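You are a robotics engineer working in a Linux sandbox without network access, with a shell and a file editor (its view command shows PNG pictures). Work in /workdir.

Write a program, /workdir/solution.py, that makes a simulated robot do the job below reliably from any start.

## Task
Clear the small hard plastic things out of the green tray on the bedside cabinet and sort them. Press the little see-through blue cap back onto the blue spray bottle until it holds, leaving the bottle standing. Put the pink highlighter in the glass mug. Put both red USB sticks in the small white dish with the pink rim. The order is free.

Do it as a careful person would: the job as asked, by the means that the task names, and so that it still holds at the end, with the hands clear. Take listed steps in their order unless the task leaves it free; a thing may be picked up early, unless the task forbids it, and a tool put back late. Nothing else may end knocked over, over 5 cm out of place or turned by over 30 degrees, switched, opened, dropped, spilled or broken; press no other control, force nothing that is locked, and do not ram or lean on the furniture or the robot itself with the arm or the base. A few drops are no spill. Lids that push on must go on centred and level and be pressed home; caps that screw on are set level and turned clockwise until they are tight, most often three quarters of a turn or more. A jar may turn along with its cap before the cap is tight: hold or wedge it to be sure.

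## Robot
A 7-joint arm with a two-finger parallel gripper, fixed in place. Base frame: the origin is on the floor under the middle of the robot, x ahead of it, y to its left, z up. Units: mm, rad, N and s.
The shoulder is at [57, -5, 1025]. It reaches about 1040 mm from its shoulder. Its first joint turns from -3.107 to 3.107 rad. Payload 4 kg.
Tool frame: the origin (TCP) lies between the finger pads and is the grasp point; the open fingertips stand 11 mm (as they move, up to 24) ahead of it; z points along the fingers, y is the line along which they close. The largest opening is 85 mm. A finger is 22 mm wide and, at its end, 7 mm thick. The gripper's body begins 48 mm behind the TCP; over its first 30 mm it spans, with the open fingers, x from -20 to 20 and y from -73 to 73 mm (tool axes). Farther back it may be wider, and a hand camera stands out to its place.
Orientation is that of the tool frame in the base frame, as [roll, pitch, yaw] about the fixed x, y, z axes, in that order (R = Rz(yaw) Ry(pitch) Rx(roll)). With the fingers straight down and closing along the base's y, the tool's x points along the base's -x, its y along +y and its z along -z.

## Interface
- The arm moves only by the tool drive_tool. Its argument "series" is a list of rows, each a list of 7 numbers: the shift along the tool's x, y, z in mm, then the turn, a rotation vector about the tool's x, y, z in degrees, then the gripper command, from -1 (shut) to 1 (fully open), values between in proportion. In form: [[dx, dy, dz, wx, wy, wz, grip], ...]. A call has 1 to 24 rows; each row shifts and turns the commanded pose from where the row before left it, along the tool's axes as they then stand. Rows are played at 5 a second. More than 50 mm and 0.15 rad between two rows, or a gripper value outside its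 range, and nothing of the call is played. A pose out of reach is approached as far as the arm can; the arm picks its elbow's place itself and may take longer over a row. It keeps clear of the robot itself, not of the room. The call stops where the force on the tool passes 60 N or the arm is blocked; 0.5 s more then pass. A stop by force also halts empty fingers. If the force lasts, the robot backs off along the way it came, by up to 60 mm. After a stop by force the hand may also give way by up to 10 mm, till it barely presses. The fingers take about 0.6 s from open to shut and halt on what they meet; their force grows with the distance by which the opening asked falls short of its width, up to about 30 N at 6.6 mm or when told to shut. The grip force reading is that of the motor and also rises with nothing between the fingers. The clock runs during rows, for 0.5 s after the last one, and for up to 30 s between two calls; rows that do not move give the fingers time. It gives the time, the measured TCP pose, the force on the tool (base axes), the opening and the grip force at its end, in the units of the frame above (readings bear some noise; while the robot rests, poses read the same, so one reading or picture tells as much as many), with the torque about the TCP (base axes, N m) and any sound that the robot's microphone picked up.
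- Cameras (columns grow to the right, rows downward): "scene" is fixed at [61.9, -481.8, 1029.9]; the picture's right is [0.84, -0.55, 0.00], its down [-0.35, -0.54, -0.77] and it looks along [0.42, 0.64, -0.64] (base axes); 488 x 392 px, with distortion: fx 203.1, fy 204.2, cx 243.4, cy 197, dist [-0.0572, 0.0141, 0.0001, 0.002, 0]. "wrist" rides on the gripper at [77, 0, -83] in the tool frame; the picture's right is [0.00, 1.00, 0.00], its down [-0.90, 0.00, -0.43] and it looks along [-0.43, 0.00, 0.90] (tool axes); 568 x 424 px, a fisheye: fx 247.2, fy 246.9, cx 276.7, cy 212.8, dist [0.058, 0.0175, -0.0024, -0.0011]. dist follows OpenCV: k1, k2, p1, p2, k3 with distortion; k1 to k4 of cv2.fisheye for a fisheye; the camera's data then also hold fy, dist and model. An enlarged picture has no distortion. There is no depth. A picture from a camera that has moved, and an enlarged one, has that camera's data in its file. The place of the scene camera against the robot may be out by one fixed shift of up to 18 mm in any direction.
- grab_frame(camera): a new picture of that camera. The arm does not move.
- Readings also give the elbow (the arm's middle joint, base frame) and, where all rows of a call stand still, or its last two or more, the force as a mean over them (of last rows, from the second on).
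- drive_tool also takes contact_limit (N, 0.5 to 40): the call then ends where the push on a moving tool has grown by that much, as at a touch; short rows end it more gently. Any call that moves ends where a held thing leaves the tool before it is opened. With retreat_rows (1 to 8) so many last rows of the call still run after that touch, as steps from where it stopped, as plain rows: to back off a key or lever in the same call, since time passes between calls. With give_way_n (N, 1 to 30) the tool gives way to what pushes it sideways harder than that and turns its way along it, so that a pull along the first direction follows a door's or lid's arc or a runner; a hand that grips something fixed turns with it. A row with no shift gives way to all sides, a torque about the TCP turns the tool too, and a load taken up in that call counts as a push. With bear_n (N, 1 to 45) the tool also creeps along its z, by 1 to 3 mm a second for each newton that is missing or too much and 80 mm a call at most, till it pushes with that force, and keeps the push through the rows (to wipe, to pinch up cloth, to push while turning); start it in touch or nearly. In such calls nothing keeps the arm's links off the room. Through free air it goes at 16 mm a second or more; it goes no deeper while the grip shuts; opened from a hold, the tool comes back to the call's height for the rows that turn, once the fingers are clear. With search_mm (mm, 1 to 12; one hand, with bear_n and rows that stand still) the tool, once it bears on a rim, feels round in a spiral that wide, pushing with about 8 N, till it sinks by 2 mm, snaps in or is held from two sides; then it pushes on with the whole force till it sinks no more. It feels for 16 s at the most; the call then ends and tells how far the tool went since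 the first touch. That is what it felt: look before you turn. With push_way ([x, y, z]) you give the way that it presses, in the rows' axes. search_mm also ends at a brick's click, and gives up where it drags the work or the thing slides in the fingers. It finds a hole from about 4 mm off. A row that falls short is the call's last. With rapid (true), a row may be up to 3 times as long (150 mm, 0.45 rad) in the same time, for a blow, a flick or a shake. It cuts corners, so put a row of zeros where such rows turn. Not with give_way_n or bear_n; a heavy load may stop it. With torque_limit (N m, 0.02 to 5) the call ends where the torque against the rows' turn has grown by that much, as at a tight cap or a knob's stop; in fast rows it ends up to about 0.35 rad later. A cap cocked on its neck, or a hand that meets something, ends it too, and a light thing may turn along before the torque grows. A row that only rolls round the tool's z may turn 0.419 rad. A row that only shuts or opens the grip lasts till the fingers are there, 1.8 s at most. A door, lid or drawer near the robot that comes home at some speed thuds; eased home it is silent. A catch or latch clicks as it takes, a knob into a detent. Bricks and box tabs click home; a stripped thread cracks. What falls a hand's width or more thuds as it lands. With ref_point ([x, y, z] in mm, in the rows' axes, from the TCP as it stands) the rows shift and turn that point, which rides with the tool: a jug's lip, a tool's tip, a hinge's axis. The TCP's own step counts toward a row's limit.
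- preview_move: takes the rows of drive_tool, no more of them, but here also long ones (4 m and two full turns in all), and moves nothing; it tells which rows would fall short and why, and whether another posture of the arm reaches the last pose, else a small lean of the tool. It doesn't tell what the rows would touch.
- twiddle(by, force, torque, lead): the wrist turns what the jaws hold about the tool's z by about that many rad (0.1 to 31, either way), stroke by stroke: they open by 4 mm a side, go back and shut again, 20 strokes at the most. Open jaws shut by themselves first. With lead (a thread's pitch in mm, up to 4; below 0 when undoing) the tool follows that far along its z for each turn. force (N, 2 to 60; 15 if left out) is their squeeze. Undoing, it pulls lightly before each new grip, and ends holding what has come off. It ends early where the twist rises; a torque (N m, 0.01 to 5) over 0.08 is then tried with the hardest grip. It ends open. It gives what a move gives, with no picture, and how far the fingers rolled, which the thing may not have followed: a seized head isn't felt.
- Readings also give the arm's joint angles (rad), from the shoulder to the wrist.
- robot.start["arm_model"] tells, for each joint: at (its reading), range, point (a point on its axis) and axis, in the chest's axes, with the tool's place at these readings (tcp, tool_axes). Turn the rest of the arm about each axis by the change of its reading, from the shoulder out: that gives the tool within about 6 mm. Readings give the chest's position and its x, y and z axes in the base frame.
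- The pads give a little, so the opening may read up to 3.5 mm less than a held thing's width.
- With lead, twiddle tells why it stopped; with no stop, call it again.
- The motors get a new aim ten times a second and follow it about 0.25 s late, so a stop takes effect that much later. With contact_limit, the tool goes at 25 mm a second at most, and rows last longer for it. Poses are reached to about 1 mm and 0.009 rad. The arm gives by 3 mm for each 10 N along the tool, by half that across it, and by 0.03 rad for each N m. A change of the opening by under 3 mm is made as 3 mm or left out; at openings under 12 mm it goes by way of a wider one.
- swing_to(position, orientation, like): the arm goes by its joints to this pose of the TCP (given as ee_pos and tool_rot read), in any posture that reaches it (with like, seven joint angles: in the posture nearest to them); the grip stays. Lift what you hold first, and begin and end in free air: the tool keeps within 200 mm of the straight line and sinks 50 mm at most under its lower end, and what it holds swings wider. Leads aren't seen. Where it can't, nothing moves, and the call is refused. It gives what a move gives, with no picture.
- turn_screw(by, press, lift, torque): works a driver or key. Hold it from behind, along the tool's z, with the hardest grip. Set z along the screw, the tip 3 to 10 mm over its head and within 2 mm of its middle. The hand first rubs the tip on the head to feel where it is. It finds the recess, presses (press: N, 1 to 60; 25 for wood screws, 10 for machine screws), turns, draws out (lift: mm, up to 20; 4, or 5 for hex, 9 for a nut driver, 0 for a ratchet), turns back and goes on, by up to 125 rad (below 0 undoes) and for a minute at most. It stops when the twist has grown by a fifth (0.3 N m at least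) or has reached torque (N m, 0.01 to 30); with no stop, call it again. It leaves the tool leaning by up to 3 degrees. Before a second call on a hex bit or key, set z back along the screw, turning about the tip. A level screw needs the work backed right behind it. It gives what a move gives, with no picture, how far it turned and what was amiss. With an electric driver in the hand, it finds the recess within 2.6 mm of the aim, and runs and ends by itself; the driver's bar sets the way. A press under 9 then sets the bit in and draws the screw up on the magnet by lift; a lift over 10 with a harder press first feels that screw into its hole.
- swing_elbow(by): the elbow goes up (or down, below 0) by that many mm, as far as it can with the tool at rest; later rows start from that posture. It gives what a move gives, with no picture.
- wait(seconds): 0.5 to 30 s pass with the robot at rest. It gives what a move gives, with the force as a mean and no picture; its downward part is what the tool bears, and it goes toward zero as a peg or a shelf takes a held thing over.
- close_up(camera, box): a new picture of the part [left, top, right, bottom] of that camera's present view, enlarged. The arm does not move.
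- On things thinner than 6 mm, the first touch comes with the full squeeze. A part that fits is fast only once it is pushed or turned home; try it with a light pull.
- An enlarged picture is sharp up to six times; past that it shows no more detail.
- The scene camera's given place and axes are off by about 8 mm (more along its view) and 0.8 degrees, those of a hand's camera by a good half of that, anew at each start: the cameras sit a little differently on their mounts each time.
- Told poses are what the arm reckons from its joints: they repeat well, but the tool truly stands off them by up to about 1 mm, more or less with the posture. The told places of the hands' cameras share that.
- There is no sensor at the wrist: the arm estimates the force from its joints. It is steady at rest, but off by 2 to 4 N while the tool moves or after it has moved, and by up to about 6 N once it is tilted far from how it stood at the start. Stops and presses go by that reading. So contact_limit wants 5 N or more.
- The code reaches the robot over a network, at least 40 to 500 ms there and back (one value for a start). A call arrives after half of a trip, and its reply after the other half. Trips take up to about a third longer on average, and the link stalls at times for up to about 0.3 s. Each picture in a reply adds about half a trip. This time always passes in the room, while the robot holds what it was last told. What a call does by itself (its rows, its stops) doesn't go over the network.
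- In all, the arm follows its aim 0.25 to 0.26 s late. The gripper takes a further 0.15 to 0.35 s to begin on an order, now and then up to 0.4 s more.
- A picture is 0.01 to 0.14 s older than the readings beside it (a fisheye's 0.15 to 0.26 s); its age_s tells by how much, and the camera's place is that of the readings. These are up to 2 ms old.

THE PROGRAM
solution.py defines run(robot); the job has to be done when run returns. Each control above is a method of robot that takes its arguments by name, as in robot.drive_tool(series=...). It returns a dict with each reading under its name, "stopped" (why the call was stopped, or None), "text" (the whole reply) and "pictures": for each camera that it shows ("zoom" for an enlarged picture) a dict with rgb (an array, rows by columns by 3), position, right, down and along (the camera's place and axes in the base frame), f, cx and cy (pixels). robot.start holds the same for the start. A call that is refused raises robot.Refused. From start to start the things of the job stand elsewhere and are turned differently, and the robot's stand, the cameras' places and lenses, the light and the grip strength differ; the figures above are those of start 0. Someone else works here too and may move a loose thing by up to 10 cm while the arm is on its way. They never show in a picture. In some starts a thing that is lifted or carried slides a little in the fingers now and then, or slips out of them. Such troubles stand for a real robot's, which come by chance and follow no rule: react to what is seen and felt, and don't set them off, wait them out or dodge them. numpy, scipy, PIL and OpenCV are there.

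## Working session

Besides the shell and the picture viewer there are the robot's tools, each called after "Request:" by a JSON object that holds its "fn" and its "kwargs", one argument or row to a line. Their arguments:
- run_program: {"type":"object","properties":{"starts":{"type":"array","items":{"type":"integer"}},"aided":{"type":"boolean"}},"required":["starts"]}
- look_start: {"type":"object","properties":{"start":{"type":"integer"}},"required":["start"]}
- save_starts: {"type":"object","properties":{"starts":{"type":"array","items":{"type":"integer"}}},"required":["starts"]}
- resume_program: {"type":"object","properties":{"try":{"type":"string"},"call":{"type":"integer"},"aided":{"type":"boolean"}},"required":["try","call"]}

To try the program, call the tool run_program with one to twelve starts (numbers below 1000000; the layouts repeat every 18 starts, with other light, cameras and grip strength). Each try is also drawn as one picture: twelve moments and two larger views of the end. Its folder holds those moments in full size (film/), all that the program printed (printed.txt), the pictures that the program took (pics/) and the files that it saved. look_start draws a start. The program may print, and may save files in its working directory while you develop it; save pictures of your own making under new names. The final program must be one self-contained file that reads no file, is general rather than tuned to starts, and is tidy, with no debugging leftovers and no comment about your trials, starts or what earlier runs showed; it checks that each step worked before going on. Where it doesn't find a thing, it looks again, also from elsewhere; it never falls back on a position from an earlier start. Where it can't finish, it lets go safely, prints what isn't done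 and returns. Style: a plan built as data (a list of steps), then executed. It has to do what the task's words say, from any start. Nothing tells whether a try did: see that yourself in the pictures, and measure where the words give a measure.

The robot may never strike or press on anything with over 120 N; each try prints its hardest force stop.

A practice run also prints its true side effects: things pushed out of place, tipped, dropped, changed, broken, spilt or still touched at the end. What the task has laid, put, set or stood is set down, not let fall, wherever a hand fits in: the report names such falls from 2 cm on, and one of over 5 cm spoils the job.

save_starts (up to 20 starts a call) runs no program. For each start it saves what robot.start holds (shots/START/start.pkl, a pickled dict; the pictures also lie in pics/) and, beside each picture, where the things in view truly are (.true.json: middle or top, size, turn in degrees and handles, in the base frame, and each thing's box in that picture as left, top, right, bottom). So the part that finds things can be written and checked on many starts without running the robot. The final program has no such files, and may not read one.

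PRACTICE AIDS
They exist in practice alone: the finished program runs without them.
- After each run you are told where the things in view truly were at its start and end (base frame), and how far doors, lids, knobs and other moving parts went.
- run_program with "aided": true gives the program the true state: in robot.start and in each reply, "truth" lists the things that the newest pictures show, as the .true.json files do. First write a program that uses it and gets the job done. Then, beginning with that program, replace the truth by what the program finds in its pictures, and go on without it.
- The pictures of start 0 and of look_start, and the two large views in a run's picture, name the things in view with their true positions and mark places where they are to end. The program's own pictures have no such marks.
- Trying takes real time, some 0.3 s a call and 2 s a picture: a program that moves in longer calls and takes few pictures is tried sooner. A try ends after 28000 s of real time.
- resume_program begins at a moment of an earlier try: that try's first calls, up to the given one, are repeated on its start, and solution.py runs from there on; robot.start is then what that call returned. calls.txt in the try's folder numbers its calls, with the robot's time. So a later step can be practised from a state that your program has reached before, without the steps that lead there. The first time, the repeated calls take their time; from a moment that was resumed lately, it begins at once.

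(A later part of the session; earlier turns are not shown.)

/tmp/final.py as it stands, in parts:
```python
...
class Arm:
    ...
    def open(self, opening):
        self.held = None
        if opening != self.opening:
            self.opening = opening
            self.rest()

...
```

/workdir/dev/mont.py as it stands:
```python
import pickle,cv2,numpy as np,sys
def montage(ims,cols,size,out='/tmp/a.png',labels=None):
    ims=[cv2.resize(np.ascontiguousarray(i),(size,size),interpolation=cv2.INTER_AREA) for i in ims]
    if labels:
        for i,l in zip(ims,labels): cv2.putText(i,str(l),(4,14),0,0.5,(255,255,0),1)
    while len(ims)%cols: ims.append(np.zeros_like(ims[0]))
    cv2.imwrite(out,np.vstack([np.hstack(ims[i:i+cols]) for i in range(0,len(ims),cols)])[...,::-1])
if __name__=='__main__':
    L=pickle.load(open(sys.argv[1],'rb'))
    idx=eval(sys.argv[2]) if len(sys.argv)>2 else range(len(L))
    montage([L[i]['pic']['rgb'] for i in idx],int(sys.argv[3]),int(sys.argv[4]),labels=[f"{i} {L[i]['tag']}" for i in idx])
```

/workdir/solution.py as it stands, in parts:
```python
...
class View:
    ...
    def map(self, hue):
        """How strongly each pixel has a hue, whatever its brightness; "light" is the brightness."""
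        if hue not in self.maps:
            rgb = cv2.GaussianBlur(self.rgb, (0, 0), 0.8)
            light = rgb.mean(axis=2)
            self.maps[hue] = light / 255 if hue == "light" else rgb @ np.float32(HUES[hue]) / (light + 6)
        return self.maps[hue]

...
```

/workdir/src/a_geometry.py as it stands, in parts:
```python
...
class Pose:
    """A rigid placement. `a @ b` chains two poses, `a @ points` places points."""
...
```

```bash
cd /workdir; cat runs/014_start6/notes.txt | cut -c1-260 | head -90; cat runs/014_start6/printed.txt
```

```text
[6] mount True [-0.1  6.2 -7.3]
[18] read top 472.9 False 0 spra[-2.8 -2.7  1.4] dish[-1.3 -1.6  0.9] mug[-4.3 -2.1  0.9] tray[-1.8  0.8  1.4] USB [-1.8 -1.8  1.2] USB [-1.  -1.4  1.2] high[ 2.9 -5.9  1.5] cap[-1.4 -0.5  0.9]
[18] choose highlighter [ 660.9 -101.1  507.6] yaw -46 tilt 35 open 25 gap 3.8
[24] inspect highlighter (array([ 696.5, -131.3,  484.1]), array([-0.5, -0.3,  0.1]), 'yaw -45.0', [0.01, -0.0, 1.0], ['0.92', '0.97'])
[24] choose highlighter [657.1 -95.9 506. ] yaw -45 tilt 35 open 31 gap 4.8
[30] hold highlighter [30.4  0.9 48.2] slant 56.1 [-0.3 -0.8  0.1] 16.1
[30] choose mug [769.8 149.4 595.2] yaw 226 tilt -41 open 30 gap 9.8
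[35] inspect mug (array([772.4, 152.5, 474.4]), array([-3.4, -2.3,  2.4]), 'yaw 0.0', [-0.0, -0.0, 1.0], ['0.68', '0.76'])
[36] hold highlighter [30.2  0.3 48.6] slant 56.1 [-0.8  0.5 -0.8] 16.1
[36] choose mug [770.1 149.2 596.8] yaw 226 tilt -41 open 30 gap 9.4
[39]     drive_tool {'contact_limit': 5} stopped in row 4: the force on the tool chang [] [770.4 149.2 593.8] [-0.1  0.  -0.3] 16.1
[46] read top 472.9 True 0 spra[-2.6 -2.   1.4] dish[-1.8 -1.6  0.9] mug[-4.4 -2.1  0.9] tray[-2.1  0.9  1.4] USB [-1.5 -1.3  1.2] USB [-1.3 -1.8  1.2] cap[-1.6 -0.6  0.9]
[46] choose USB stick [ 707.8 -104.7  504.3] yaw -45 tilt 12 open 31 gap 8.8
[52] inspect USB stick (array([ 714.5, -109.4,  480.3]), array([-0.5, -0.4,  0. ]), 'yaw -45.0', [-0.04, -0.11, 0.99], ['0.92', '0.99'])
[52] choose USB stick [ 713.1 -108.   503.3] yaw -45 tilt 12 open 31 gap 7.2
[65] read top 472.9 True 0 spra[-2.7 -3.   1.4] dish[-1.6 -1.7  0.9] mug[-4.2 -2.   0.9] trayNone USB [-0.8 -0.8  1.2] USB [-1.3 -1.   1.2] capNone
[65] choose USB stick [ 681.  -160.4  504.3] yaw -45 tilt 12 open 31 gap 4.9
[71] inspect USB stick (array([ 687.7, -164.5,  479.7]), array([-0.4,  0.5, -0.4]), 'yaw -44.9', [-0.02, 0.0, 1.0], ['0.92', '0.99'])
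[71] choose USB stick [ 686.2 -163.1  502.7] yaw -45 tilt 12 open 31 gap 6.3
[77] hold USB stick [-3.9  0.  23.4] slant 77.7 [-0.7  0.4 -0.8] 18.0
[77] choose dish [482.   49.4 509. ] yaw -45 tilt 12 open 25 gap 41.6
[81] inspect dish (array([498.6,  57. , 470.1]), array([-1.4,  1. , -1.9]), 'yaw 0.0', [0.0, -0.0, 1.0], ['0.79', '0.89'])
[82] hold USB stick [-4.   0.  23.6] slant 77.7 [-1.4  0.5 -1.3] 18.0
[82] choose dish [482.3  52.2 506.5] yaw -45 tilt 12 open 25 gap 39.1
[84]     drive_tool {'contact_limit': 5} stopped in row 7: the force on the tool chang [] [483.1  51.6 510.5] [ 0.7 -0.1  3.1] 18.0
[92] read top 472.9 True 1 spra[-2.8 -2.   1.4] dish[-2.6 -1.2  0.9] mug[-4.8 -1.9  0.9] tray[-1.3 -0.5  1.4] USB [-2.3 -1.7  1.2] USB [-1.4 -0.5  1.2] capNone
[92] choose USB stick [697.9 -77.4 506.6] yaw -40 tilt 12 open 25 gap -0.7
[98] inspect USB stick (array([707.5, -79. , 480.3]), array([-0.1,  0.5, -0. ]), 'yaw -39.8', [-0.04, 0.06, 1.0], ['0.99', '0.99'])
[98] SETBACK in choose there is no room for the hand at the USB stick
[105] read top 472.9 True 1 spra[-2.5 -1.6  1.4] dish[-2.5 -1.5  0.9] mug[-4.  -1.5  0.9] trayNone USB [-2.1 -1.9  1.2] USB [-1.  -0.7  1.2] capNone
[105] choose USB stick [698.3 -77.7 506.6] yaw -40 tilt 12 open 25 gap -0.6
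[111] inspect USB stick (array([707.7, -79.2, 480.3]), array([0.1, 0.4, 0.2]), 'yaw -39.9', [-0.01, -0.08, 1.0], ['0.99', '0.99'])
[111] SETBACK in choose there is no room for the hand at the USB stick
[118] read top 472.9 True 1 spra[-2.5 -1.7  1.4] dish[-2.4 -1.6  0.9] mug[-4.5 -1.5  0.9] trayNone USB [-1.  -0.8  1.2] USB [-2.  -2.   1.2] capNone
[118] choose USB stick [698.3 -77.8 506.6] yaw -40 tilt 12 open 25 gap -0.6
[124] inspect USB stick (array([707.6, -79.2, 480. ]), array([-0. ,  0.3, -0.4]), 'yaw -39.9', [-0.06, -0.08, 0.99], ['0.99', '0.99'])
[124] SETBACK in choose there is no room for the hand at the USB stick
[131] read top 472.9 True 1 spra[-2.5 -1.8  1.4] dish[-2.3 -1.7  0.9] mug[-4.2 -1.5  0.9] trayNone USB [-1.9 -2.   1.2] USB [-1.  -0.7  1.2] capNone
[131] choose USB stick [698.3 -77.7 506.6] yaw -40 tilt 12 open 25 gap -0.6
[138] inspect USB stick (array([707.4, -79.1, 479.5]), array([-0.3,  0.5, -1.1]), 'yaw -39.9', [-0.08, -0.07, 0.99], ['0.99', '0.99'])
[138] SETBACK in choose there is no room for the hand at the USB stick
[145] read top 472.9 True 1 spra[-2.8 -2.4  1.4] dish[-2.2 -1.6  0.9] mug[-4.6 -1.6  0.9] trayNone USB [-2.  -1.9  1.2] USB [-1.1 -0.5  1.2] capNone
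[145] choose cap [ 745.8 -190.8  508.7] yaw 211 tilt -15 open 44 gap 6.0
[150] inspect cap (array([ 751.6, -186.7,  475.8]), array([-1.4,  0.3, -0.2]), 'yaw -0.0', [-0.0, 0.0, 1.0], ['0.91', '0.90'])
[150] choose cap [ 746.2 -189.9  507.6] yaw 211 tilt -15 open 44 gap 6.0
[156] hold cap [ 1.5 -0.  32.3] slant 15.2 [-0.7  0.5 -0.4] 23.1
[156] choose spray bottle [716.3 199.6 667.5] yaw 226 tilt -15 open 40 gap 23.1
[160] inspect spray bottle (array([722.4, 206.6, 472. ]), array([-1.6, -0.4,  0.5]), 'yaw -0.0', [-0.0, -0.0, 1.0], ['0.90', '0.93'])
[161] hold cap [ 1.5 -0.  32.3] slant 15.1 [-0.8  0.6 -0.5] 23.1
[161] choose spray bottle [717.5 201.6 666.6] yaw 226 tilt -15 open 40 gap 20.8
[167]     drive_tool {'contact_limit': 9} stopped in row 11: the force on the tool chan ['heard: snap'] [719.  201.7 666.6] [-0.8  0.9 -0.3] 23.1
[175] read top 472.9 True 1 spra[-2.5 -1.   1.4] dish[-2.3 -1.5  0.9] mug[-4.5 -1.5  0.9] tray[-2.2  0.7  1.4] USB [-1.  -0.6  1.2] USB [-2.  -1.9  1.2]
[175] choose spray bottle [722.5 207.  669.9] yaw 226 tilt -15 open 85 gap 16.8
[179] inspect spray bottle (array([723.7, 207.5, 472. ]), array([-1.3, -0.5,  0.5]), 'yaw -0.0', [0.0, -0.0, 1.0], ['0.79', '0.73'])
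[179] cap on bottle True []
[179] choose USB stick [698.3 -77.5 506.6] yaw -40 tilt 12 open 25 gap -0.7
[185] inspect USB stick (array([707.8, -79.1, 480.9]), array([0.2, 0.4, 0.9]), 'yaw -39.8', [-0.0, 0.07, 1.0], ['0.99', '0.99'])
[185] choose USB stick [691.9 -69.9 506.8] yaw -40 tilt 22 open 25 gap -1.4
[189] inspect USB stick (array([707.6, -79.3, 479.9]), array([ 0. ,  0.4, -0.8]), 'yaw -38.8', [-0.1, 0.08, 0.99], ['0.79', '0.99'])
[189] choose USB stick [691.6 -70.4 506.7] yaw -39 tilt 22 open 25 gap -1.0
[196] hold USB stick [ 8.   0.7 31.1] slant 65.9 [-0.3 -0.2 -0.2] 18.5
[196] choose dish [492.2  85.5 510.6] yaw -54 tilt 24 open 26 gap 3.1
[200] inspect dish (array([496.2,  55.3, 469.5]), array([-1.8, -0.7, -2.5]), 'yaw -0.0', [0.0, -0.0, 1.0], ['0.75', '0.82'])
[201] hold USB stick [ 8.1  0.7 30.7] slant 67.2 [-0.9 -0.8  0.1] 18.5
[201] choose dish [493.1  85.9 507.1] yaw -53 tilt 23 open 26 gap 2.9
[203]     drive_tool {'contact_limit': 5} stopped in row 6: the force on the tool chang [] [492.6  85.6 511.6] [-0.7 -0.7  2.8] 18.5
[212] read top 472.9 True 2 spra[-2.6 -1.1  1.4] dish[-2.4 -1.5  0.9] mug[-4.6 -1.6  0.9] tray[-2.2  0.5  1.4]
Setback: the fingers did not close on the USB stick.
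Setback: there is no room for the hand at the USB stick.
Setback: there is no room for the hand at the USB stick.
Setback: there is no room for the hand at the USB stick.
Setback: there is no room for the hand at the USB stick.
All done.
```

```bash
cd /workdir; sed -n 45,70p runs/014_start6/calls.txt | cut -c1-250; cat dev/pics.py; cat dev/util.py; ls runs/014_start6 runs/014_start6/pics
```

```text
45 80.8 s drive_tool
46 80.9 s close_up
47 83.4 s drive_tool
48 88.7 s drive_tool
49 90.1 s drive_tool
50 90.1 s close_up
51 91.9 s drive_tool
52 92.0 s close_up
53 93.7 s drive_tool
54 96.1 s drive_tool
55 97.5 s drive_tool
56 99.7 s drive_tool
57 101.4 s drive_tool
58 102.5 s drive_tool
59 107.9 s drive_tool
60 109.1 s drive_tool
61 110.2 s drive_tool
62 111.8 s drive_tool
63 111.8 s close_up
64 114.0 s drive_tool
65 114.1 s close_up
66 116.8 s drive_tool
67 122.9 s drive_tool
68 124.3 s drive_tool
69 124.4 s close_up
70 126.2 s drive_tool
import sys; sys.path.insert(0,'/workdir/dev')
from lib import *
L=pickle.load(open(sys.argv[1]+'/log.pkl','rb'))
P=[l for l in L if l['tag']=='pic']
if len(sys.argv)>2:
    sel=eval(sys.argv[2]); P=[l for l in P if l['n'] in sel]
cols=int(sys.argv[3]) if len(sys.argv)>3 else 8
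size=int(sys.argv[4]) if len(sys.argv)>4 else 200
montage([np.clip(255*(l['pic']['rgb']/255.)**0.8,0,255).astype(np.uint8) for l in P],cols,size,labels=[f"{l['n']} {[s for s in l['stack'] if s not in ('look','picture','new','g')][-1]}" for l in P])
import pickle,glob,numpy as np,cv2,sys,os
sys.path.insert(0,'/workdir/dev')
from mont import montage
from scipy.spatial.transform import Rotation as Ro
np.set_printoptions(precision=2,suppress=True,linewidth=200)
def logs(*pats):
    out={}
    for pat in pats:
        for d in sorted(glob.glob(f'/workdir/runs/{pat}')):
            if os.path.exists(d+'/log.pkl'): out[d.split('/')[-1]]=pickle.load(open(d+'/log.pkl','rb'))
    return out
def tagged(L,tag): return [l for l in L if l['tag']==tag]
runs/014_start6:
calls.txt
film
film.png
log.pkl
notes.txt
pics
printed.txt
solution.py

runs/014_start6/pics:
000_scene.json
000_scene.png
000_wrist.json
000_wrist.png
005_zoom.json
005_zoom.png
007_zoom.json
007_zoom.png
010_zoom.json
010_zoom.png
012_zoom.json
012_zoom.png
015_zoom.json
015_zoom.png
017_zoom.json
017_zoom.png
019_zoom.json
019_zoom.png
022_zoom.json
022_zoom.png
027_zoom.json
027_zoom.png
029_zoom.json
029_zoom.png
037_zoom.json
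037_zoom.png
041_zoom.json
041_zoom.png
043_zoom.json
043_zoom.png
044_zoom.json
044_zoom.png
055_zoom.json
055_zoom.png
057_zoom.json
057_zoom.png
063_zoom.json
063_zoom.png
065_zoom.json
065_zoom.png
079_zoom.json
079_zoom.png
082_zoom.json
082_zoom.png
087_zoom.json
087_zoom.png
089_zoom.json
089_zoom.png
096_zoom.json
096_zoom.png
099_zoom.json
099_zoom.png
101_zoom.json
101_zoom.png
102_zoom.json
102_zoom.png
112_zoom.json
112_zoom.png
114_zoom.json
114_zoom.png
119_zoom.json
119_zoom.png
121_zoom.json
121_zoom.png
127_zoom.json
127_zoom.png
129_zoom.json
129_zoom.png
134_zoom.json
134_zoom.png
136_zoom.json
136_zoom.png
142_zoom.json
142_zoom.png
144_zoom.json
144_zoom.png
149_zoom.json
149_zoom.png
151_zoom.json
151_zoom.png
157_zoom.json
157_zoom.png
159_zoom.json
159_zoom.png
165_zoom.json
165_zoom.png
167_zoom.json
167_zoom.png
173_zoom.json
173_zoom.png
175_zoom.json
175_zoom.png
178_zoom.json
178_zoom.png
180_zoom.json
180_zoom.png
187_zoom.json
187_zoom.png
189_zoom.json
189_zoom.png
192_zoom.json
192_zoom.png
193_zoom.json
193_zoom.png
206_zoom.json
206_zoom.png
208_zoom.json
208_zoom.png
210_zoom.json
210_zoom.png
212_zoom.json
212_zoom.png
217_zoom.json
217_zoom.png
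219_zoom.json
219_zoom.png
221_zoom.json
221_zoom.png
223_zoom.json
223_zoom.png
231_zoom.json
231_zoom.png
233_zoom.json
233_zoom.png
235_zoom.json
235_zoom.png
236_zoom.json
236_zoom.png
246_zoom.json
246_zoom.png
248_zoom.json
248_zoom.png
```

```bash
cd /workdir; python3 - <<'E'
import sys; sys.path.insert(0,'dev')
from lib import *
L=pickle.load(open('runs/014_start6/log.pkl','rb'))
for l in L:
    if l['tag']=='move' and 50<l['n']<62:
        r=l['r']; print(l['n'],l['name'],{k:v for k,v in l['kw'].items() if k!='series'},len(l['kw'].get('series',[])),r['clock'],r['ee_pos'],r['gripper_width'],r['gripper_force'],r['wrist_force'],r['stopped'])
        if r.get('truth'): print('    ',[(t['name'],t['centre'],t['yaw']) for t in r['truth'] if 'usb' in t['name']])
    if l['tag']=='pic' and 44<l['n']<72:
        print(l['n'],'pic',[(t['name'],t['centre'],t['yaw']) for t in l['truth'] if 'usb' in t['name'] or 'tray' in t['name']])
E
python3 dev/pics.py runs/014_start6 "[46,50,52,63,65,96,98,189]" 4 400
```

```text
46 pic [('usb stick', [693.0, -169.0, 480.0], -45.0), ('usb stick', [720.0, -114.0, 480.0], -45.0), ('small tray', [714.0, -148.0, 484.0], -45.0)]
50 pic [('usb stick', [693.0, -169.0, 480.0], -45.0), ('usb stick', [720.0, -114.0, 480.0], -45.0), ('small tray', [714.0, -148.0, 484.0], -45.0), ('bedside wide usb plug', [648.0, 162.0, 486.0], -155.0)]
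51 drive_tool {} 6 91.9 [707.8, -104.0, 569.3] 31.2 0.0 [-1.6, 0.1, 0.6] None
     [('usb stick', [693.0, -169.0, 480.0], -45.0), ('usb stick', [720.0, -114.0, 480.0], -45.0), ('bedside wide usb plug', [648.0, 162.0, 486.0], -155.0)]
52 pic [('usb stick', [693.0, -169.0, 480.0], -45.0), ('usb stick', [720.0, -114.0, 480.0], -45.0), ('small tray', [714.0, -148.0, 484.0], -45.0), ('bedside wide usb plug', [648.0, 162.0, 486.0], -155.0)]
53 drive_tool {} 4 93.7 [713.4, -108.5, 532.9] 31.2 0.2 [-2.2, 0.2, 0.0] None
     [('usb stick', [693.0, -169.0, 480.0], -45.0), ('usb stick', [707.0, -87.0, 480.0], -45.0), ('bedside wide usb plug', [648.0, 162.0, 486.0], -155.0)]
54 drive_tool {'contact_limit': 8} 9 96.1 [716.0, -106.8, 508.6] 31.7 1.1 [-2.2, 0.4, 7.1] None
     [('usb stick', [693.0, -169.0, 480.0], -45.0), ('usb stick', [709.0, -87.0, 480.0], -45.0), ('bedside wide usb plug', [648.0, 162.0, 486.0], -155.0)]
55 drive_tool {} 2 97.5 [716.8, -107.3, 510.0] 0.0 25.2 [-1.7, -0.2, 7.8] None
     [('usb stick', [693.0, -170.0, 480.0], -45.0), ('usb stick', [710.0, -86.0, 480.0], -41.0), ('bedside wide usb plug', [648.0, 162.0, 486.0], -155.0)]
56 drive_tool {} 2 99.7 [716.6, -107.2, 510.1] 30.8 0.1 [-1.7, -0.7, 0.6] None
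     [('usb stick', [693.0, -170.0, 480.0], -45.0), ('usb stick', [713.0, -84.0, 480.0], -40.0), ('bedside wide usb plug', [648.0, 162.0, 486.0], -155.0)]
57 drive_tool {} 6 101.4 [713.3, -107.0, 596.8] 30.8 0.0 [-1.1, -0.5, 0.3] None
     [('usb stick', [693.0, -170.0, 480.0], -45.0), ('usb stick', [713.0, -84.0, 480.0], -40.0), ('bedside wide usb plug', [648.0, 162.0, 486.0], -155.0)]
58 drive_tool {} 3 102.5 [717.3, -107.4, 602.8] 30.8 0.0 [-1.0, -0.8, 0.2] None
     [('usb stick', [693.0, -170.0, 480.0], -45.0), ('usb stick', [713.0, -84.0, 480.0], -40.0), ('bedside wide usb plug', [648.0, 162.0, 486.0], -155.0)]
59 drive_tool {} 24 107.9 [738.8, -34.1, 793.2] 30.8 0.0 [-1.0, 0.2, -0.6] None
     [('usb stick', [693.0, -170.0, 480.0], -45.0), ('usb stick', [713.0, -84.0, 480.0], -40.0)]
60 drive_tool {} 3 109.1 [738.7, -34.1, 793.0] 30.8 0.0 [-1.0, 0.1, -0.6] None
     [('usb stick', [693.0, -170.0, 480.0], -45.0), ('usb stick', [713.0, -84.0, 480.0], -40.0)]
61 drive_tool {} 3 110.2 [740.8, -34.2, 793.2] 30.8 0.1 [-1.1, 0.7, -0.8] None
     [('usb stick', [693.0, -170.0, 480.0], -45.0), ('usb stick', [713.0, -84.0, 480.0], -40.0)]
63 pic [('usb stick', [693.0, -170.0, 480.0], -45.0), ('usb stick', [713.0, -84.0, 480.0], -40.0), ('small tray', [714.0, -148.0, 484.0], -45.0)]
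65 pic [('usb stick', [693.0, -170.0, 480.0], -45.0), ('usb stick', [713.0, -84.0, 480.0], -40.0), ('bedside wide usb plug', [648.0, 162.0, 486.0], -155.0)]
69 pic [('usb stick', [693.0, -170.0, 480.0], -45.0), ('usb stick', [713.0, -84.0, 480.0], -40.0), ('small tray', [714.0, -148.0, 484.0], -45.0)]
71 pic [('usb stick', [693.0, -170.0, 480.0], -45.0), ('usb stick', [713.0, -84.0, 480.0], -40.0), ('small tray', [714.0, -148.0, 484.0], -45.0), ('bedside wide usb plug', [648.0, 162.0, 486.0], -155.0)]
```

View /tmp/a.png

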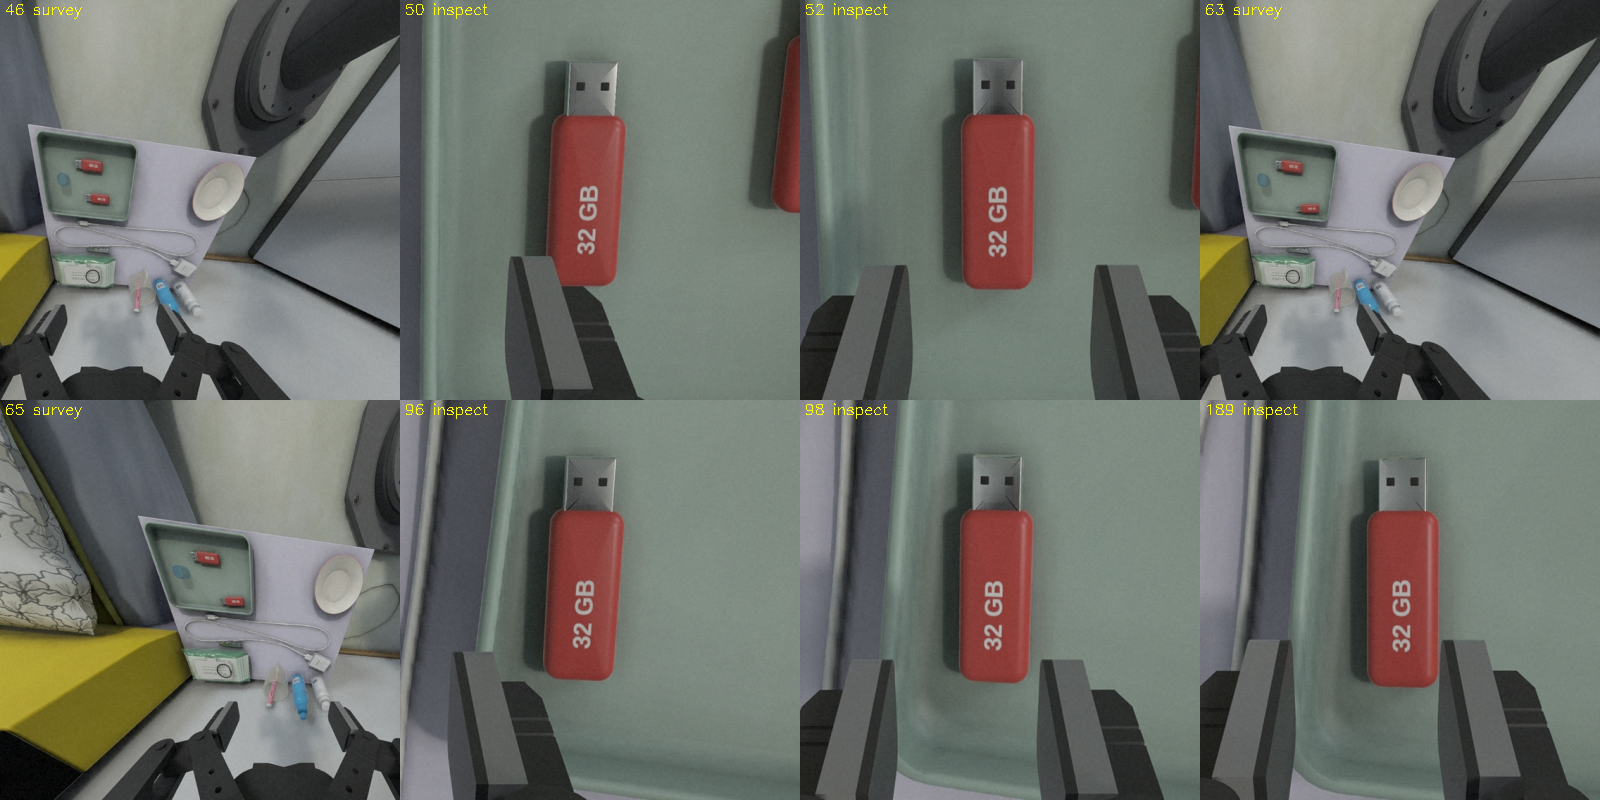

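```bash
cd /workdir; grep -l search_mm runs/*/solution.py; for r in 014_start1 014_start10 014_start11 014_start12 014_start17 013_start3 013_start7 013_start9; do echo == $r; grep -A22 "hold cap" runs/$r/notes.txt | sed -n '/choose spray/,/read top/p' | grep -v "^--" | cut -c1-190 | awk '/read top/{exit} {print}'; done
```

```text
== 014_start1
[111] choose spray bottle [705.8 207.4 667.1] yaw 225 tilt -15 open 40 gap 30.1
[116] inspect spray bottle (array([709.8, 211. , 472.6]), array([-0.2,  1. ,  1.1]), 'yaw -0.0', [0.0, -0.0, 1.0], ['0.89', '0.92'])
[117] hold cap [ 1.6 -0.  31.3] slant 11.1 [-0.6  0.5 -0.1] 23.2
[117] choose spray bottle [706.6 207.9 666.7] yaw 225 tilt -11 open 40 gap 26.7
[121]     drive_tool {'contact_limit': 9} stopped in row 10: the force on the tool chan [] [707.7 208.7 670.9] [0.5 0.5 0.5] 23.2
[122]     drive_tool {'bear_n': 12} None [] [710.3 209.4 670.8] [-1.1 -0.4 11.9] 23.2
[127]     drive_tool {'contact_limit': 9} stopped in row 10: the force on the tool chan [] [708.7 208.5 670.9] [-0.4  1.6  2. ] 23.2
[128]     drive_tool {'bear_n': 12} None [] [711.  209.4 670.9] [-1.1  0.7 11.8] 23.2
[134]     drive_tool {'contact_limit': 9} stopped in row 11: the force on the tool chan [] [709.9 208.7 671. ] [0.9 1.7 1.3] 23.2
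[135]     drive_tool {'bear_n': 12} None [] [712.5 209.4 671.2] [-1.1  0.5 11.4] 23.2
[141]     drive_tool {'contact_limit': 9} stopped in row 9: the force on the tool chang [] [707.2 208.4 670.7] [0.8 0.1 1.9] 23.2
[142]     drive_tool {'bear_n': 12} None [] [708.9 208.5 670.5] [-0.3 -0.3 11.8] 23.2
[148]     drive_tool {'contact_limit': 9} stopped in row 9: the force on the tool chang [] [707.8 209.4 670.8] [-0.1  1.9 -0.7] 23.2
[149]     drive_tool {'bear_n': 12} None [] [710.  209.4 670.4] [-1.   0.6 12.2] 23.2
[154]     drive_tool {'contact_limit': 9} stopped in row 10: the force on the tool chan [] [708.2 208.3 670.9] [-0.4  1.2  1. ] 23.2
[155]     drive_tool {'bear_n': 12} None ['heard: snap'] [710.7 208.7 667.4] [-1.4  1.2 11.4] 23.2
== 014_start10
[120] choose spray bottle [635.4 207.1 667.9] yaw 224 tilt -15 open 40 gap 30.9
[125] inspect spray bottle (array([638.8, 209.7, 472.9]), array([-0.2, -0.3,  1.4]), 'yaw -0.0', [0.0, -0.0, 1.0], ['0.89', '0.93'])
[126] hold cap [ 2.7  0.  32.5] slant 14.6 [-0.  -0.4  0. ] 23.2
[126] choose spray bottle [634.9 205.8 668.1] yaw 224 tilt -15 open 40 gap 32.3
[135]     drive_tool {'contact_limit': 9} stopped in row 10: the force on the tool chan [] [635.7 206.4 671.4] [0.1 2.1 2.6] 23.2
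[136]     drive_tool {'bear_n': 12} None ['heard: snap'] [636.5 206.6 667.7] [-1.4  0.1 10.8] 23.2
== 014_start11
[111] choose spray bottle [705.7 275.8 667.4] yaw 225 tilt -15 open 40 gap 36.8
[115] inspect spray bottle (array([709.9, 280.1, 473.4]), array([-0.1,  0.1,  1.9]), 'yaw 0.0', [0.0, -0.0, 1.0], ['0.87', '0.92'])
[116] hold cap [ 3.2 -0.  31.6] slant 14.7 [-0.1 -0.3 -0.1] 23.5
[116] choose spray bottle [706.4 276.6 667.7] yaw 225 tilt -15 open 40 gap 35.7
[125]     drive_tool {'contact_limit': 9} stopped in row 10: the force on the tool chan [] [706.7 276.7 670.7] [-0.9  1.   1. ] 23.5
[126]     drive_tool {'bear_n': 12} None [] [709.6 277.6 670.6] [-3.  -0.1 12. ] 23.5
[133]     drive_tool {'contact_limit': 9} stopped in row 11: the force on the tool chan [] [707.5 277.3 668.5] [-0.4  0.8  0.9] 23.5
[134]     drive_tool {'bear_n': 12} None ['heard: snap'] [710.2 278.7 667.6] [-1.5 -2.3 11.9] 23.5
== 014_start12
[114] choose spray bottle [635.1 275.3 669. ] yaw 225 tilt -15 open 40 gap 34.9
[119] inspect spray bottle (array([639.4, 279.7, 473.1]), array([ 0.4, -0.3,  1.6]), 'yaw -0.0', [0.0, -0.0, 1.0], ['0.94', '0.90'])
[120] hold cap [ 2.4  0.  32.2] slant 12.6 [ 0.8 -0.6  0.9] 23.3
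[120] choose spray bottle [636.1 276.3 668.1] yaw 225 tilt -13 open 40 gap 33.6
[129]     drive_tool {'contact_limit': 9} stopped in row 10: the force on the tool chan [] [638.9 277.7 671.7] [-0.3 -0.8  0.5] 23.3
[130]     drive_tool {'bear_n': 12} None ['heard: snap'] [640.4 278.9 668.2] [-2.8 -1.2 12.2] 23.3
== 014_start17
[120] choose spray bottle [671.2 243.2 667. ] yaw 226 tilt -15 open 40 gap 30.8
[124] inspect spray bottle (array([674.5, 245.5, 471.6]), array([0.5, 0.5, 0.1]), 'yaw 0.0', [0.0, -0.0, 1.0], ['0.88', '0.91'])
[125] hold cap [ 2.4  0.  29. ] slant 11.4 [ 0.2 -0.5 -0.2] 23.2
[125] choose spray bottle [672.1 243.1 663.6] yaw 226 tilt -11 open 40 gap 26.9
[134]     drive_tool {'contact_limit': 9} stopped in row 9: the force on the tool chang [] [673.  243.4 668.2] [-1.   1.1  0.8] 23.2
[135]     drive_tool {'bear_n': 12} None [] [674.9 244.3 668.2] [-2.7 -0.6 12.7] 23.2
[141]     drive_tool {'contact_limit': 9} None ['heard: snap'] [672.8 242.8 664.5] [-1.4  0.   9.5] 23.2
== 013_start3
[109] choose spray bottle [704.2 274.9 663.6] yaw 225 tilt -16 open 40 gap 13.1
[113] inspect spray bottle (array([709. , 279.7, 472.6]), array([-1. , -0.3,  1.1]), 'yaw -0.0', [0.0, 0.0, 1.0], ['0.91', '0.89'])
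[114] hold cap [ 2.4  0.1 31.9] slant 15.4 [-0.2 -0.3 -0.4] 23.6
[114] choose spray bottle [704.7 275.3 667. ] yaw 225 tilt -15 open 40 gap 12.6
[124]     drive_tool {'contact_limit': 9} stopped in row 10: the force on the tool chan [] [705.1 275.9 670.4] [0.7 1.  0.5] 23.6
[125]     drive_tool {'bear_n': 12} None ['heard: snap'] [708.2 277.3 667.2] [-1.8 -0.5 12.2] 23.6
== 013_start7
[115] choose spray bottle [670.9 241.2 667.8] yaw 225 tilt -15 open 40 gap 17.1
[120] inspect spray bottle (array([674.4, 245.3, 472.4]), array([-0.6,  0.3,  0.9]), 'yaw -0.0', [0.0, 0.0, 1.0], ['0.90', '0.92'])
[121] hold cap [ 3.8 -0.  32.6] slant 14.8 [-0.6  0.4  0.1] 23.8
[121] choose spray bottle [671.  242.  667.9] yaw 225 tilt -15 open 40 gap 16.3
[130]     drive_tool {'contact_limit': 9} stopped in row 10: the force on the tool chan [] [671.9 241.5 672.1] [0.5 0.7 0.5] 23.8
[131]     drive_tool {'bear_n': 12} None ['heard: snap'] [672.8 242.7 668.5] [-1.9  0.1 12. ] 23.8
== 013_start9
[112] choose spray bottle [550.3 163.6 665.5] yaw 225 tilt -15 open 40 gap 163.7
[116] inspect spray bottle (array([556.2, 167.4, 472.3]), array([ 0.2, -0.6,  0.8]), 'yaw 0.0', [-0.0, -0.0, 1.0], ['0.95', '0.93'])
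[117] hold cap [ 0.8  0.1 31.7] slant 11.2 [ 0.   0.1 -0.2] 23.1
[117] choose spray bottle [552.5 163.5 666.6] yaw 225 tilt -11 open 40 gap 162.7
[127]     drive_tool {'contact_limit': 9} stopped in row 9: the force on the tool chang [] [553.4 164.  670.2] [-1.5  0.1  3.1] 23.1
[128]     drive_tool {'bear_n': 12} None [] [554.1 163.8 669.8] [-2.5  1.6 13.3] 23.1
[133]     drive_tool {'contact_limit': 9} stopped in row 8: the force on the tool chang [] [553.9 163.2 670.4] [-0.4 -0.5  1.8] 23.1
[134]     drive_tool {'bear_n': 12} None [] [554.8 163.9 670.1] [-2.  -1.  10.8] 23.1
[139]     drive_tool {'contact_limit': 9} stopped in row 9: the force on the tool chang [] [552.4 164.  670. ] [-0.4 -1.6  1.7] 23.1
[140]     drive_tool {'bear_n': 12} None ['heard: snap'] [553.1 164.1 666.5] [ 0.2 -2.5 10. ] 23.1
```

```bash
cd /workdir; cat > dev/exp_search.py <<'E'

def run(robot):
    np.set_printoptions(precision=1, suppress=True)
    r = robot.start
    def pose(): return Pose(r["ee_pos"], Rotation.from_euler("xyz", r["tool_rot"]).as_matrix())
    def go(shift, n=4, **o):
        nonlocal r
        d = pose().R.T @ np.array(shift, float) / n
        r = robot.drive_tool(series=[[*map(float, d), 0, 0, 0, -1]] * n + [[0] * 6 + [-1]], **o)
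        print(r["clock"], r["ee_pos"], r["wrist_force"], r["stopped"], [l for l in r["text"].split("\n") if "heard" in l])
    print(r["ee_pos"])
    go(OFF)
    go((0, 0, -9), 9, contact_limit=7)
    r = robot.drive_tool(series=[[0] * 6 + [-1]] * 8, bear_n=12, search_mm=SEARCH, push_way=(pose().R.T @ -Z).tolist())
    print(r["text"])
    go((0, 0, 2))
    r = robot.drive_tool(series=[[0] * 6 + [0]] * 2)
    go((0, 0, 50))
E
mk(){ cat src/a_geometry.py > solution.py; echo "OFF=$1; SEARCH=$2" >> solution.py; cat dev/exp_search.py >> solution.py; }; mk "(0,0,0)" 2.5; sed -n 117,124p runs/014_start1/calls.txt
```

```text
117 229.8 s close_up
118 231.7 s drive_tool
119 236.5 s drive_tool
120 237.9 s drive_tool
121 240.9 s drive_tool
122 243.3 s drive_tool
123 245.1 s drive_tool
124 246.7 s drive_tool
```

Request:
{"fn": "resume_program", "kwargs": {
  "try": "014_start1",
  "call": 120,
  "aided": true
}}

```text
start 1: the program ran to its end; ended at 266 s after 6 calls; force stops 0; side effects: blue spray/cap is still touched; picture: runs/015_start1/film.png
truly, at the start (base frame, mm): blue spray bottle middle [710.0, 210.0, 555.0], turned 55.0 degrees; highlighter middle [697.0, -131.0, 484.0], turned -45.0 degrees; glass mug middle [763.0, 141.0, 516.0], turned 45.0 degrees; usb stick middle [693.0, -169.0, 480.0], turned -45.0 degrees; trinket dish middle [529.0, -10.0, 484.0], turned -138.0 degrees; usb stick middle [720.0, -114.0, 480.0], turned -45.0 degrees; blue spray button middle [710.0, 210.0, 650.0], slid to -0.0 (shut 0.0, open 5.0); lotion pump middle [673.0, 250.0, 613.0], slid to -0.0 (shut 0.0, open 6.0); bedside wide usb plug middle [648.0, 162.0, 486.0], turned -155.0 degrees; bedside charger middle [629.0, 203.0, 485.0], turned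 -155.0 degrees; lotion pump bottle middle [674.0, 250.0, 537.0], turned -115.0 degrees; bedside charging cable middle [717.0, 19.0, 474.0]
truly, at the end (base frame, mm): blue spray bottle middle [711.0, 210.0, 555.0], turned 56.0 degrees; highlighter middle [761.0, 138.0, 537.0], turned -135.0 degrees; glass mug middle [763.0, 141.0, 516.0], turned 45.0 degrees; usb stick middle [520.0, -17.0, 484.0], turned -45.0 degrees; trinket dish middle [527.0, -8.0, 484.0], turned -137.0 degrees; usb stick middle [543.0, -1.0, 487.0], turned -56.0 degrees; spray cap middle [710.0, 211.0, 689.0], turned -17.0 degrees; blue spray button middle [711.0, 210.0, 650.0], slid to -0.0 (shut 0.0, open 5.0); lotion pump middle [673.0, 250.0, 613.0], slid to -0.0 (shut 0.0, open 6.0); lotion pump bottle middle [674.0, 250.0, 537.0], turned -115.0 degrees; bedside wide usb plug middle [648.0, 162.0, 486.0], turned -155.0 degrees; bedside charger middle [629.0, 203.0, 485.0], turned -155.0 degrees; hair tie crimp middle [843.0, 31.0, 532.0], turned -44.0 degrees; hair tie middle [857.0, 18.0, 532.0]; bedside charging cable middle [717.0, 19.0, 474.0]; wipes lid middle [878.0, -1.0, 528.0], turned to -0.0 degrees (shut 0.0, open 150.0)
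truly, parts that move: blue spray button slides from 0 (shut) to 5 (open) mm: -0 at the start, -0 to -0 on the way, -0 at the end; lotion pump slides from 0 (shut) to 6 (open) mm: -0 at the start, -0 to -0 on the way, -0 at the end; clipper lever turns from 0 (shut) to 40 (open) degrees: -0 at the start, -0 to -0 on the way, -0 at the end; wipes lid turns from 0 (shut) to 150 (open) degrees: -0 at the start, -0 to -0 on the way, -0 at the end; upper inner bedside drawer slides from 0 (shut) to 226 (open) mm: 0 at the start, 0 to 0 on the way, 0 at the end
[706.6, 207.8, 671.7]
239.8 [706.6, 207.8, 671.7] [0.6, -0.3, 0.3] None []
242.4 [706.8, 208.4, 670.8] [1.7, 1.0, 0.1] stopped in row 9: the force on the tool changed by as much as was asked; the commanded pose now lies on the row's line, as far along as the tool got []
clock: 259.8
ee_pos: [707.9, 209.0, 670.5]
tool_rot: [-3.134, 0.193, -2.369]
wrist_force: [0.5, -0.9, 8.7]
mean force: [0.18, 0.6, 7.95]
torque: [-0.01, 0.07, -0.12]
gripper_width: 23.2
gripper_force: 41.1
joint angles: [0.347, 1.19, 0.173, 1.107, -0.38, 0.707, -2.395]
elbow: [429.9, 128.0, 1180.0]
joints allow a turn about the tool's z of: [0.873, -6.283]
the tool went since the first touch: [-0.5, 0.3, -0.2]
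chest position: [-0.3, -0.2, 1025.0]
chest axes: [[1.0, 0.0, 0.0002], [0.0, 1.0, 0.0001], [-0.0002, -0.0001, 1.0]]
261.6 [707.4, 208.9, 670.6] [0.6, 0.2, 5.6] None []
265.5 [705.3, 208.4, 715.9] [0.2, 1.4, -0.5] None []
```

```bash
cd /workdir; grep -ho "bear_n=[0-9a-z]*" runs/00*/solution.py runs/01[0-2]*/solution.py | sort | uniq -c; ls dev; cat > dev/exp_search.py <<'E'

def run(robot):
    np.set_printoptions(precision=1, suppress=True)
    r = robot.start
    def pose(): return Pose(r["ee_pos"], Rotation.from_euler("xyz", r["tool_rot"]).as_matrix())
    def show():
        print(r["clock"], r["ee_pos"], r["tool_rot"], r["wrist_force"], r["torque"], r["stopped"] and r["stopped"][:20], [l for l in r["text"].split("\n") if "heard" in l or "went" in l])
    def go(shift, n=4, grip=-1, **o):
        nonlocal r
        d = pose().R.T @ np.array(shift, float) / n
        r = robot.drive_tool(series=[[*map(float, d), 0, 0, 0, grip]] * n + [[0] * 6 + [grip]], **o)
        show()
    def look():
        t = robot.close_up(camera="wrist", box=[220, 170, 334, 284])["truth"]
        print("     ", [(x["name"], x["centre"]) for x in t if "spray" in x["name"]])
    print(r["ee_pos"])
    look()
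    go(OFF)
    go((0, 0, -9), 9, contact_limit=7)
    look()
    for k in range(8):
        go((0, 0, -1), 2)
        if "snap" in r["text"] or r["wrist_force"][2] > 28: break
    look()
    go((0, 0, 2))
    go((0, 0, 0), grip=0)
    go((0, 0, 50), grip=0)
E
mk(){ cat src/a_geometry.py > solution.py; echo "OFF=$1; SEARCH=$2" >> solution.py; cat dev/exp_search.py >> solution.py; }; mk "(0,0,0)" 2.5
```

```text
     15 bear_n=12
      1 bear_n=f
ba.py
ba2.py
base.py
build.sh
col.py
collect.py
collect2.py
exp_search.py
fing0.py
fing1.py
fing2.py
hook.py
lib.py
mont.py
pics.py
rep.sh
shapefit.py
show.py
util.py
```

Request:
{"fn": "resume_program", "kwargs": {
  "try": "014_start1",
  "call": 120,
  "aided": true
}}

```text
start 1: the program ran to its end; ended at 262 s after 16 calls; force stops 0; side effects: none; picture: runs/016_start1/film.png
truly, at the start (base frame, mm): blue spray bottle middle [710.0, 210.0, 555.0], turned 55.0 degrees; highlighter middle [697.0, -131.0, 484.0], turned -45.0 degrees; glass mug middle [763.0, 141.0, 516.0], turned 45.0 degrees; usb stick middle [693.0, -169.0, 480.0], turned -45.0 degrees; trinket dish middle [529.0, -10.0, 484.0], turned -138.0 degrees; usb stick middle [720.0, -114.0, 480.0], turned -45.0 degrees; blue spray button middle [710.0, 210.0, 650.0], slid to -0.0 (shut 0.0, open 5.0); lotion pump middle [673.0, 250.0, 613.0], slid to -0.0 (shut 0.0, open 6.0); bedside wide usb plug middle [648.0, 162.0, 486.0], turned -155.0 degrees; bedside charger middle [629.0, 203.0, 485.0], turned -155.0 degrees; lotion pump bottle middle [674.0, 250.0, 537.0], turned -115.0 degrees; bedside charging cable middle [717.0, 19.0, 474.0]
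truly, at the end (base frame, mm): blue spray bottle middle [710.0, 210.0, 555.0], turned 55.0 degrees; highlighter middle [761.0, 138.0, 537.0], turned -135.0 degrees; glass mug middle [763.0, 141.0, 516.0], turned 45.0 degrees; usb stick middle [520.0, -17.0, 484.0], turned -45.0 degrees; trinket dish middle [527.0, -8.0, 484.0], turned -137.0 degrees; usb stick middle [543.0, -1.0, 487.0], turned -56.0 degrees; spray cap middle [711.0, 210.0, 652.0], turned -18.0 degrees; blue spray button middle [710.0, 210.0, 650.0], slid to -0.0 (shut 0.0, open 5.0); lotion pump middle [673.0, 250.0, 613.0], slid to -0.0 (shut 0.0, open 6.0); lotion pump bottle middle [674.0, 250.0, 537.0], turned -115.0 degrees; bedside wide usb plug middle [648.0, 162.0, 486.0], turned -155.0 degrees; bedside charger middle [629.0, 203.0, 485.0], turned -155.0 degrees; hair tie crimp middle [843.0, 31.0, 532.0], turned -44.0 degrees; hair tie middle [857.0, 18.0, 532.0]; bedside charging cable middle [717.0, 19.0, 474.0]; wipes lid middle [878.0, -1.0, 528.0], turned to -0.0 degrees (shut 0.0, open 150.0)
truly, parts that move: blue spray button slides from 0 (shut) to 5 (open) mm: -0 at the start, -0 to -0 on the way, -0 at the end; lotion pump slides from 0 (shut) to 6 (open) mm: -0 at the start, -0 to -0 on the way, -0 at the end; wipes lid turns from 0 (shut) to 150 (open) degrees: -0 at the start, -0 to -0 on the way, -0 at the end
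[706.6, 207.8, 671.7]
      [('blue spray bottle', [710.0, 210.0, 555.0]), ('spray cap', [710.0, 210.0, 653.0]), ('blue spray button', [710.0, 210.0, 650.0])]
240.3 [706.7, 207.8, 671.7] [-3.14, 0.189, -2.351] [0.6, -0.2, 0.2] [0.07, 0.06, 0.01] None []
242.9 [707.0, 208.0, 670.6] [-3.14, 0.189, -2.351] [-0.9, -0.9, 0.6] [0.21, -0.03, -0.04] stopped in row 9: th []
      [('blue spray bottle', [710.0, 210.0, 556.0]), ('spray cap', [711.0, 210.0, 652.0]), ('blue spray button', [710.0, 210.0, 650.0])]
244.8 [706.7, 208.1, 670.5] [-3.14, 0.189, -2.351] [-0.2, -0.5, 2.5] [0.18, 0.09, -0.07] None []
246.3 [706.8, 208.1, 670.4] [-3.14, 0.189, -2.351] [-0.5, -0.7, 4.1] [0.19, 0.11, -0.07] None []
247.7 [706.8, 208.1, 670.4] [-3.14, 0.19, -2.351] [-0.3, -0.8, 4.7] [0.26, 0.11, -0.05] None []
249.1 [707.2, 208.3, 670.4] [-3.14, 0.19, -2.351] [-0.8, 0.8, 7.0] [-0.01, 0.12, -0.1] None []
250.6 [707.3, 208.4, 670.3] [-3.138, 0.192, -2.351] [-0.9, 1.0, 8.8] [-0.09, 0.17, -0.08] None []
252.0 [707.5, 208.5, 670.3] [-3.138, 0.192, -2.349] [-1.0, 0.9, 9.7] [-0.1, 0.18, -0.09] None []
253.4 [708.2, 208.6, 670.5] [-3.138, 0.192, -2.349] [-1.8, 0.7, 10.3] [-0.07, 0.06, -0.1] None []
254.8 [708.3, 208.3, 670.4] [-3.138, 0.194, -2.349] [-2.2, 1.1, 11.7] [-0.15, 0.04, -0.12] None []
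      [('blue spray bottle', [711.0, 210.0, 556.0]), ('spray cap', [712.0, 211.0, 652.0]), ('blue spray button', [711.0, 210.0, 650.0])]
257.2 [708.3, 208.3, 670.5] [-3.138, 0.192, -2.349] [-1.5, 1.3, 9.5] [-0.17, 0.09, -0.1] None []
259.8 [708.4, 208.7, 670.4] [-3.138, 0.192, -2.349] [0.6, 0.9, -0.3] [-0.05, 0.13, -0.1] None []
261.6 [706.7, 208.3, 714.3] [-3.138, 0.192, -2.349] [-1.6, 0.0, -0.9] [0.05, -0.24, -0.2] None []
```

```bash
cd /workdir; sed -i 's/for k in range(8):/for k in range(12):/; s/go((0, 0, -1), 2)/go((0, 0, -1.5), 2)/; s/> 28/> 24/' dev/exp_search.py
mk(){ cat src/a_geometry.py > solution.py; echo "OFF=$1; SEARCH=$2" >> solution.py; cat dev/exp_search.py >> solution.py; }; mk "(0,0,0)" 2.5
```

```text
(no output)
```

Request:
{"fn": "resume_program", "kwargs": {
  "try": "014_start1",
  "call": 120,
  "aided": true
}}

```text
start 1: the program ran to its end; ended at 268 s after 20 calls; force stops 0; side effects: none; picture: runs/017_start1/film.png
truly, at the start (base frame, mm): blue spray bottle middle [710.0, 210.0, 555.0], turned 55.0 degrees; highlighter middle [697.0, -131.0, 484.0], turned -45.0 degrees; glass mug middle [763.0, 141.0, 516.0], turned 45.0 degrees; usb stick middle [693.0, -169.0, 480.0], turned -45.0 degrees; trinket dish middle [529.0, -10.0, 484.0], turned -138.0 degrees; usb stick middle [720.0, -114.0, 480.0], turned -45.0 degrees; blue spray button middle [710.0, 210.0, 650.0], slid to -0.0 (shut 0.0, open 5.0); lotion pump middle [673.0, 250.0, 613.0], slid to -0.0 (shut 0.0, open 6.0); bedside wide usb plug middle [648.0, 162.0, 486.0], turned -155.0 degrees; bedside charger middle [629.0, 203.0, 485.0], turned -155.0 degrees; lotion pump bottle middle [674.0, 250.0, 537.0], turned -115.0 degrees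; bedside charging cable middle [717.0, 19.0, 474.0]
truly, at the end (base frame, mm): blue spray bottle middle [711.0, 210.0, 555.0], turned 55.0 degrees; highlighter middle [761.0, 138.0, 537.0], turned -135.0 degrees; glass mug middle [763.0, 141.0, 516.0], turned 45.0 degrees; usb stick middle [520.0, -17.0, 484.0], turned -45.0 degrees; trinket dish middle [527.0, -8.0, 484.0], turned -137.0 degrees; usb stick middle [543.0, -1.0, 487.0], turned -56.0 degrees; spray cap middle [711.0, 210.0, 652.0], turned -18.0 degrees; blue spray button middle [711.0, 210.0, 650.0], slid to -0.0 (shut 0.0, open 5.0); lotion pump middle [673.0, 250.0, 613.0], slid to -0.0 (shut 0.0, open 6.0); lotion pump bottle middle [674.0, 250.0, 537.0], turned -115.0 degrees; bedside wide usb plug middle [648.0, 162.0, 486.0], turned -155.0 degrees; bedside charger middle [629.0, 203.0, 485.0], turned -155.0 degrees; hair tie crimp middle [843.0, 31.0, 532.0], turned -44.0 degrees; hair tie middle [857.0, 18.0, 532.0]; bedside charging cable middle [717.0, 19.0, 474.0]; wipes lid middle [878.0, -1.0, 528.0], turned to -0.0 degrees (shut 0.0, open 150.0)
truly, parts that move: blue spray button slides from 0 (shut) to 5 (open) mm: -0 at the start, -0 to -0 on the way, -0 at the end; lotion pump slides from 0 (shut) to 6 (open) mm: -0 at the start, -0 to -0 on the way, -0 at the end; wipes lid turns from 0 (shut) to 150 (open) degrees: -0 at the start, -0 to -0 on the way, -0 at the end
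[706.6, 207.8, 671.7]
      [('blue spray bottle', [710.0, 210.0, 555.0]), ('spray cap', [710.0, 210.0, 653.0]), ('blue spray button', [710.0, 210.0, 650.0])]
240.3 [706.7, 207.8, 671.7] [-3.14, 0.189, -2.351] [0.6, -0.2, 0.2] [0.07, 0.06, 0.01] None []
242.9 [707.0, 208.0, 670.6] [-3.14, 0.189, -2.351] [-0.9, -0.9, 0.6] [0.21, -0.03, -0.04] stopped in row 9: th []
      [('blue spray bottle', [710.0, 210.0, 556.0]), ('spray cap', [711.0, 210.0, 652.0]), ('blue spray button', [710.0, 210.0, 650.0])]
244.8 [706.6, 208.2, 670.5] [-3.14, 0.19, -2.349] [-0.2, -0.6, 3.3] [0.15, 0.08, -0.05] None []
246.3 [707.8, 208.4, 670.7] [-3.14, 0.19, -2.351] [0.0, -0.7, 4.3] [0.08, 0.18, -0.06] None []
247.7 [707.8, 208.4, 670.7] [-3.14, 0.19, -2.349] [-0.2, -0.5, 5.8] [0.08, 0.2, -0.08] None []
249.1 [708.3, 208.9, 670.7] [-3.138, 0.192, -2.349] [0.0, -0.8, 8.3] [0.02, 0.25, -0.07] None []
250.6 [708.3, 208.7, 670.6] [-3.138, 0.194, -2.349] [-0.3, -0.7, 9.2] [0.03, 0.24, -0.07] None []
252.0 [709.4, 209.2, 670.6] [-3.136, 0.194, -2.349] [-0.8, -0.5, 10.6] [-0.09, 0.19, -0.08] None []
253.4 [709.7, 209.2, 670.6] [-3.136, 0.195, -2.349] [-1.3, -0.3, 13.3] [-0.13, 0.14, -0.1] None []
254.8 [709.7, 209.1, 670.6] [-3.136, 0.195, -2.349] [-1.3, -0.3, 14.6] [-0.15, 0.15, -0.11] None []
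256.3 [711.2, 209.8, 670.7] [-3.135, 0.199, -2.349] [-3.4, -0.6, 17.6] [-0.12, -0.1, -0.16] None []
257.7 [711.3, 209.7, 670.7] [-3.135, 0.199, -2.349] [-3.5, -0.7, 18.8] [-0.11, -0.1, -0.15] None []
259.1 [711.6, 209.8, 670.7] [-3.135, 0.201, -2.349] [-3.0, -1.0, 20.3] [-0.03, 0.04, -0.08] None []
260.6 [712.7, 210.6, 670.9] [-3.133, 0.203, -2.349] [-3.8, -1.6, 22.5] [0.02, -0.05, -0.09] None []
      [('blue spray bottle', [713.0, 211.0, 556.0]), ('spray cap', [716.0, 213.0, 652.0]), ('blue spray button', [716.0, 212.0, 651.0])]
262.9 [711.7, 209.9, 670.5] [-3.135, 0.199, -2.349] [-3.0, -1.4, 20.6] [0.03, 0.08, -0.11] None []
265.6 [711.7, 209.9, 670.0] [-3.135, 0.199, -2.347] [-0.2, 0.2, 0.3] [0.01, -0.01, -0.13] None []
267.4 [707.7, 208.2, 706.0] [3.14, 0.19, -2.349] [-0.4, 0.9, 0.9] [-0.13, -0.04, -0.22] None []
```

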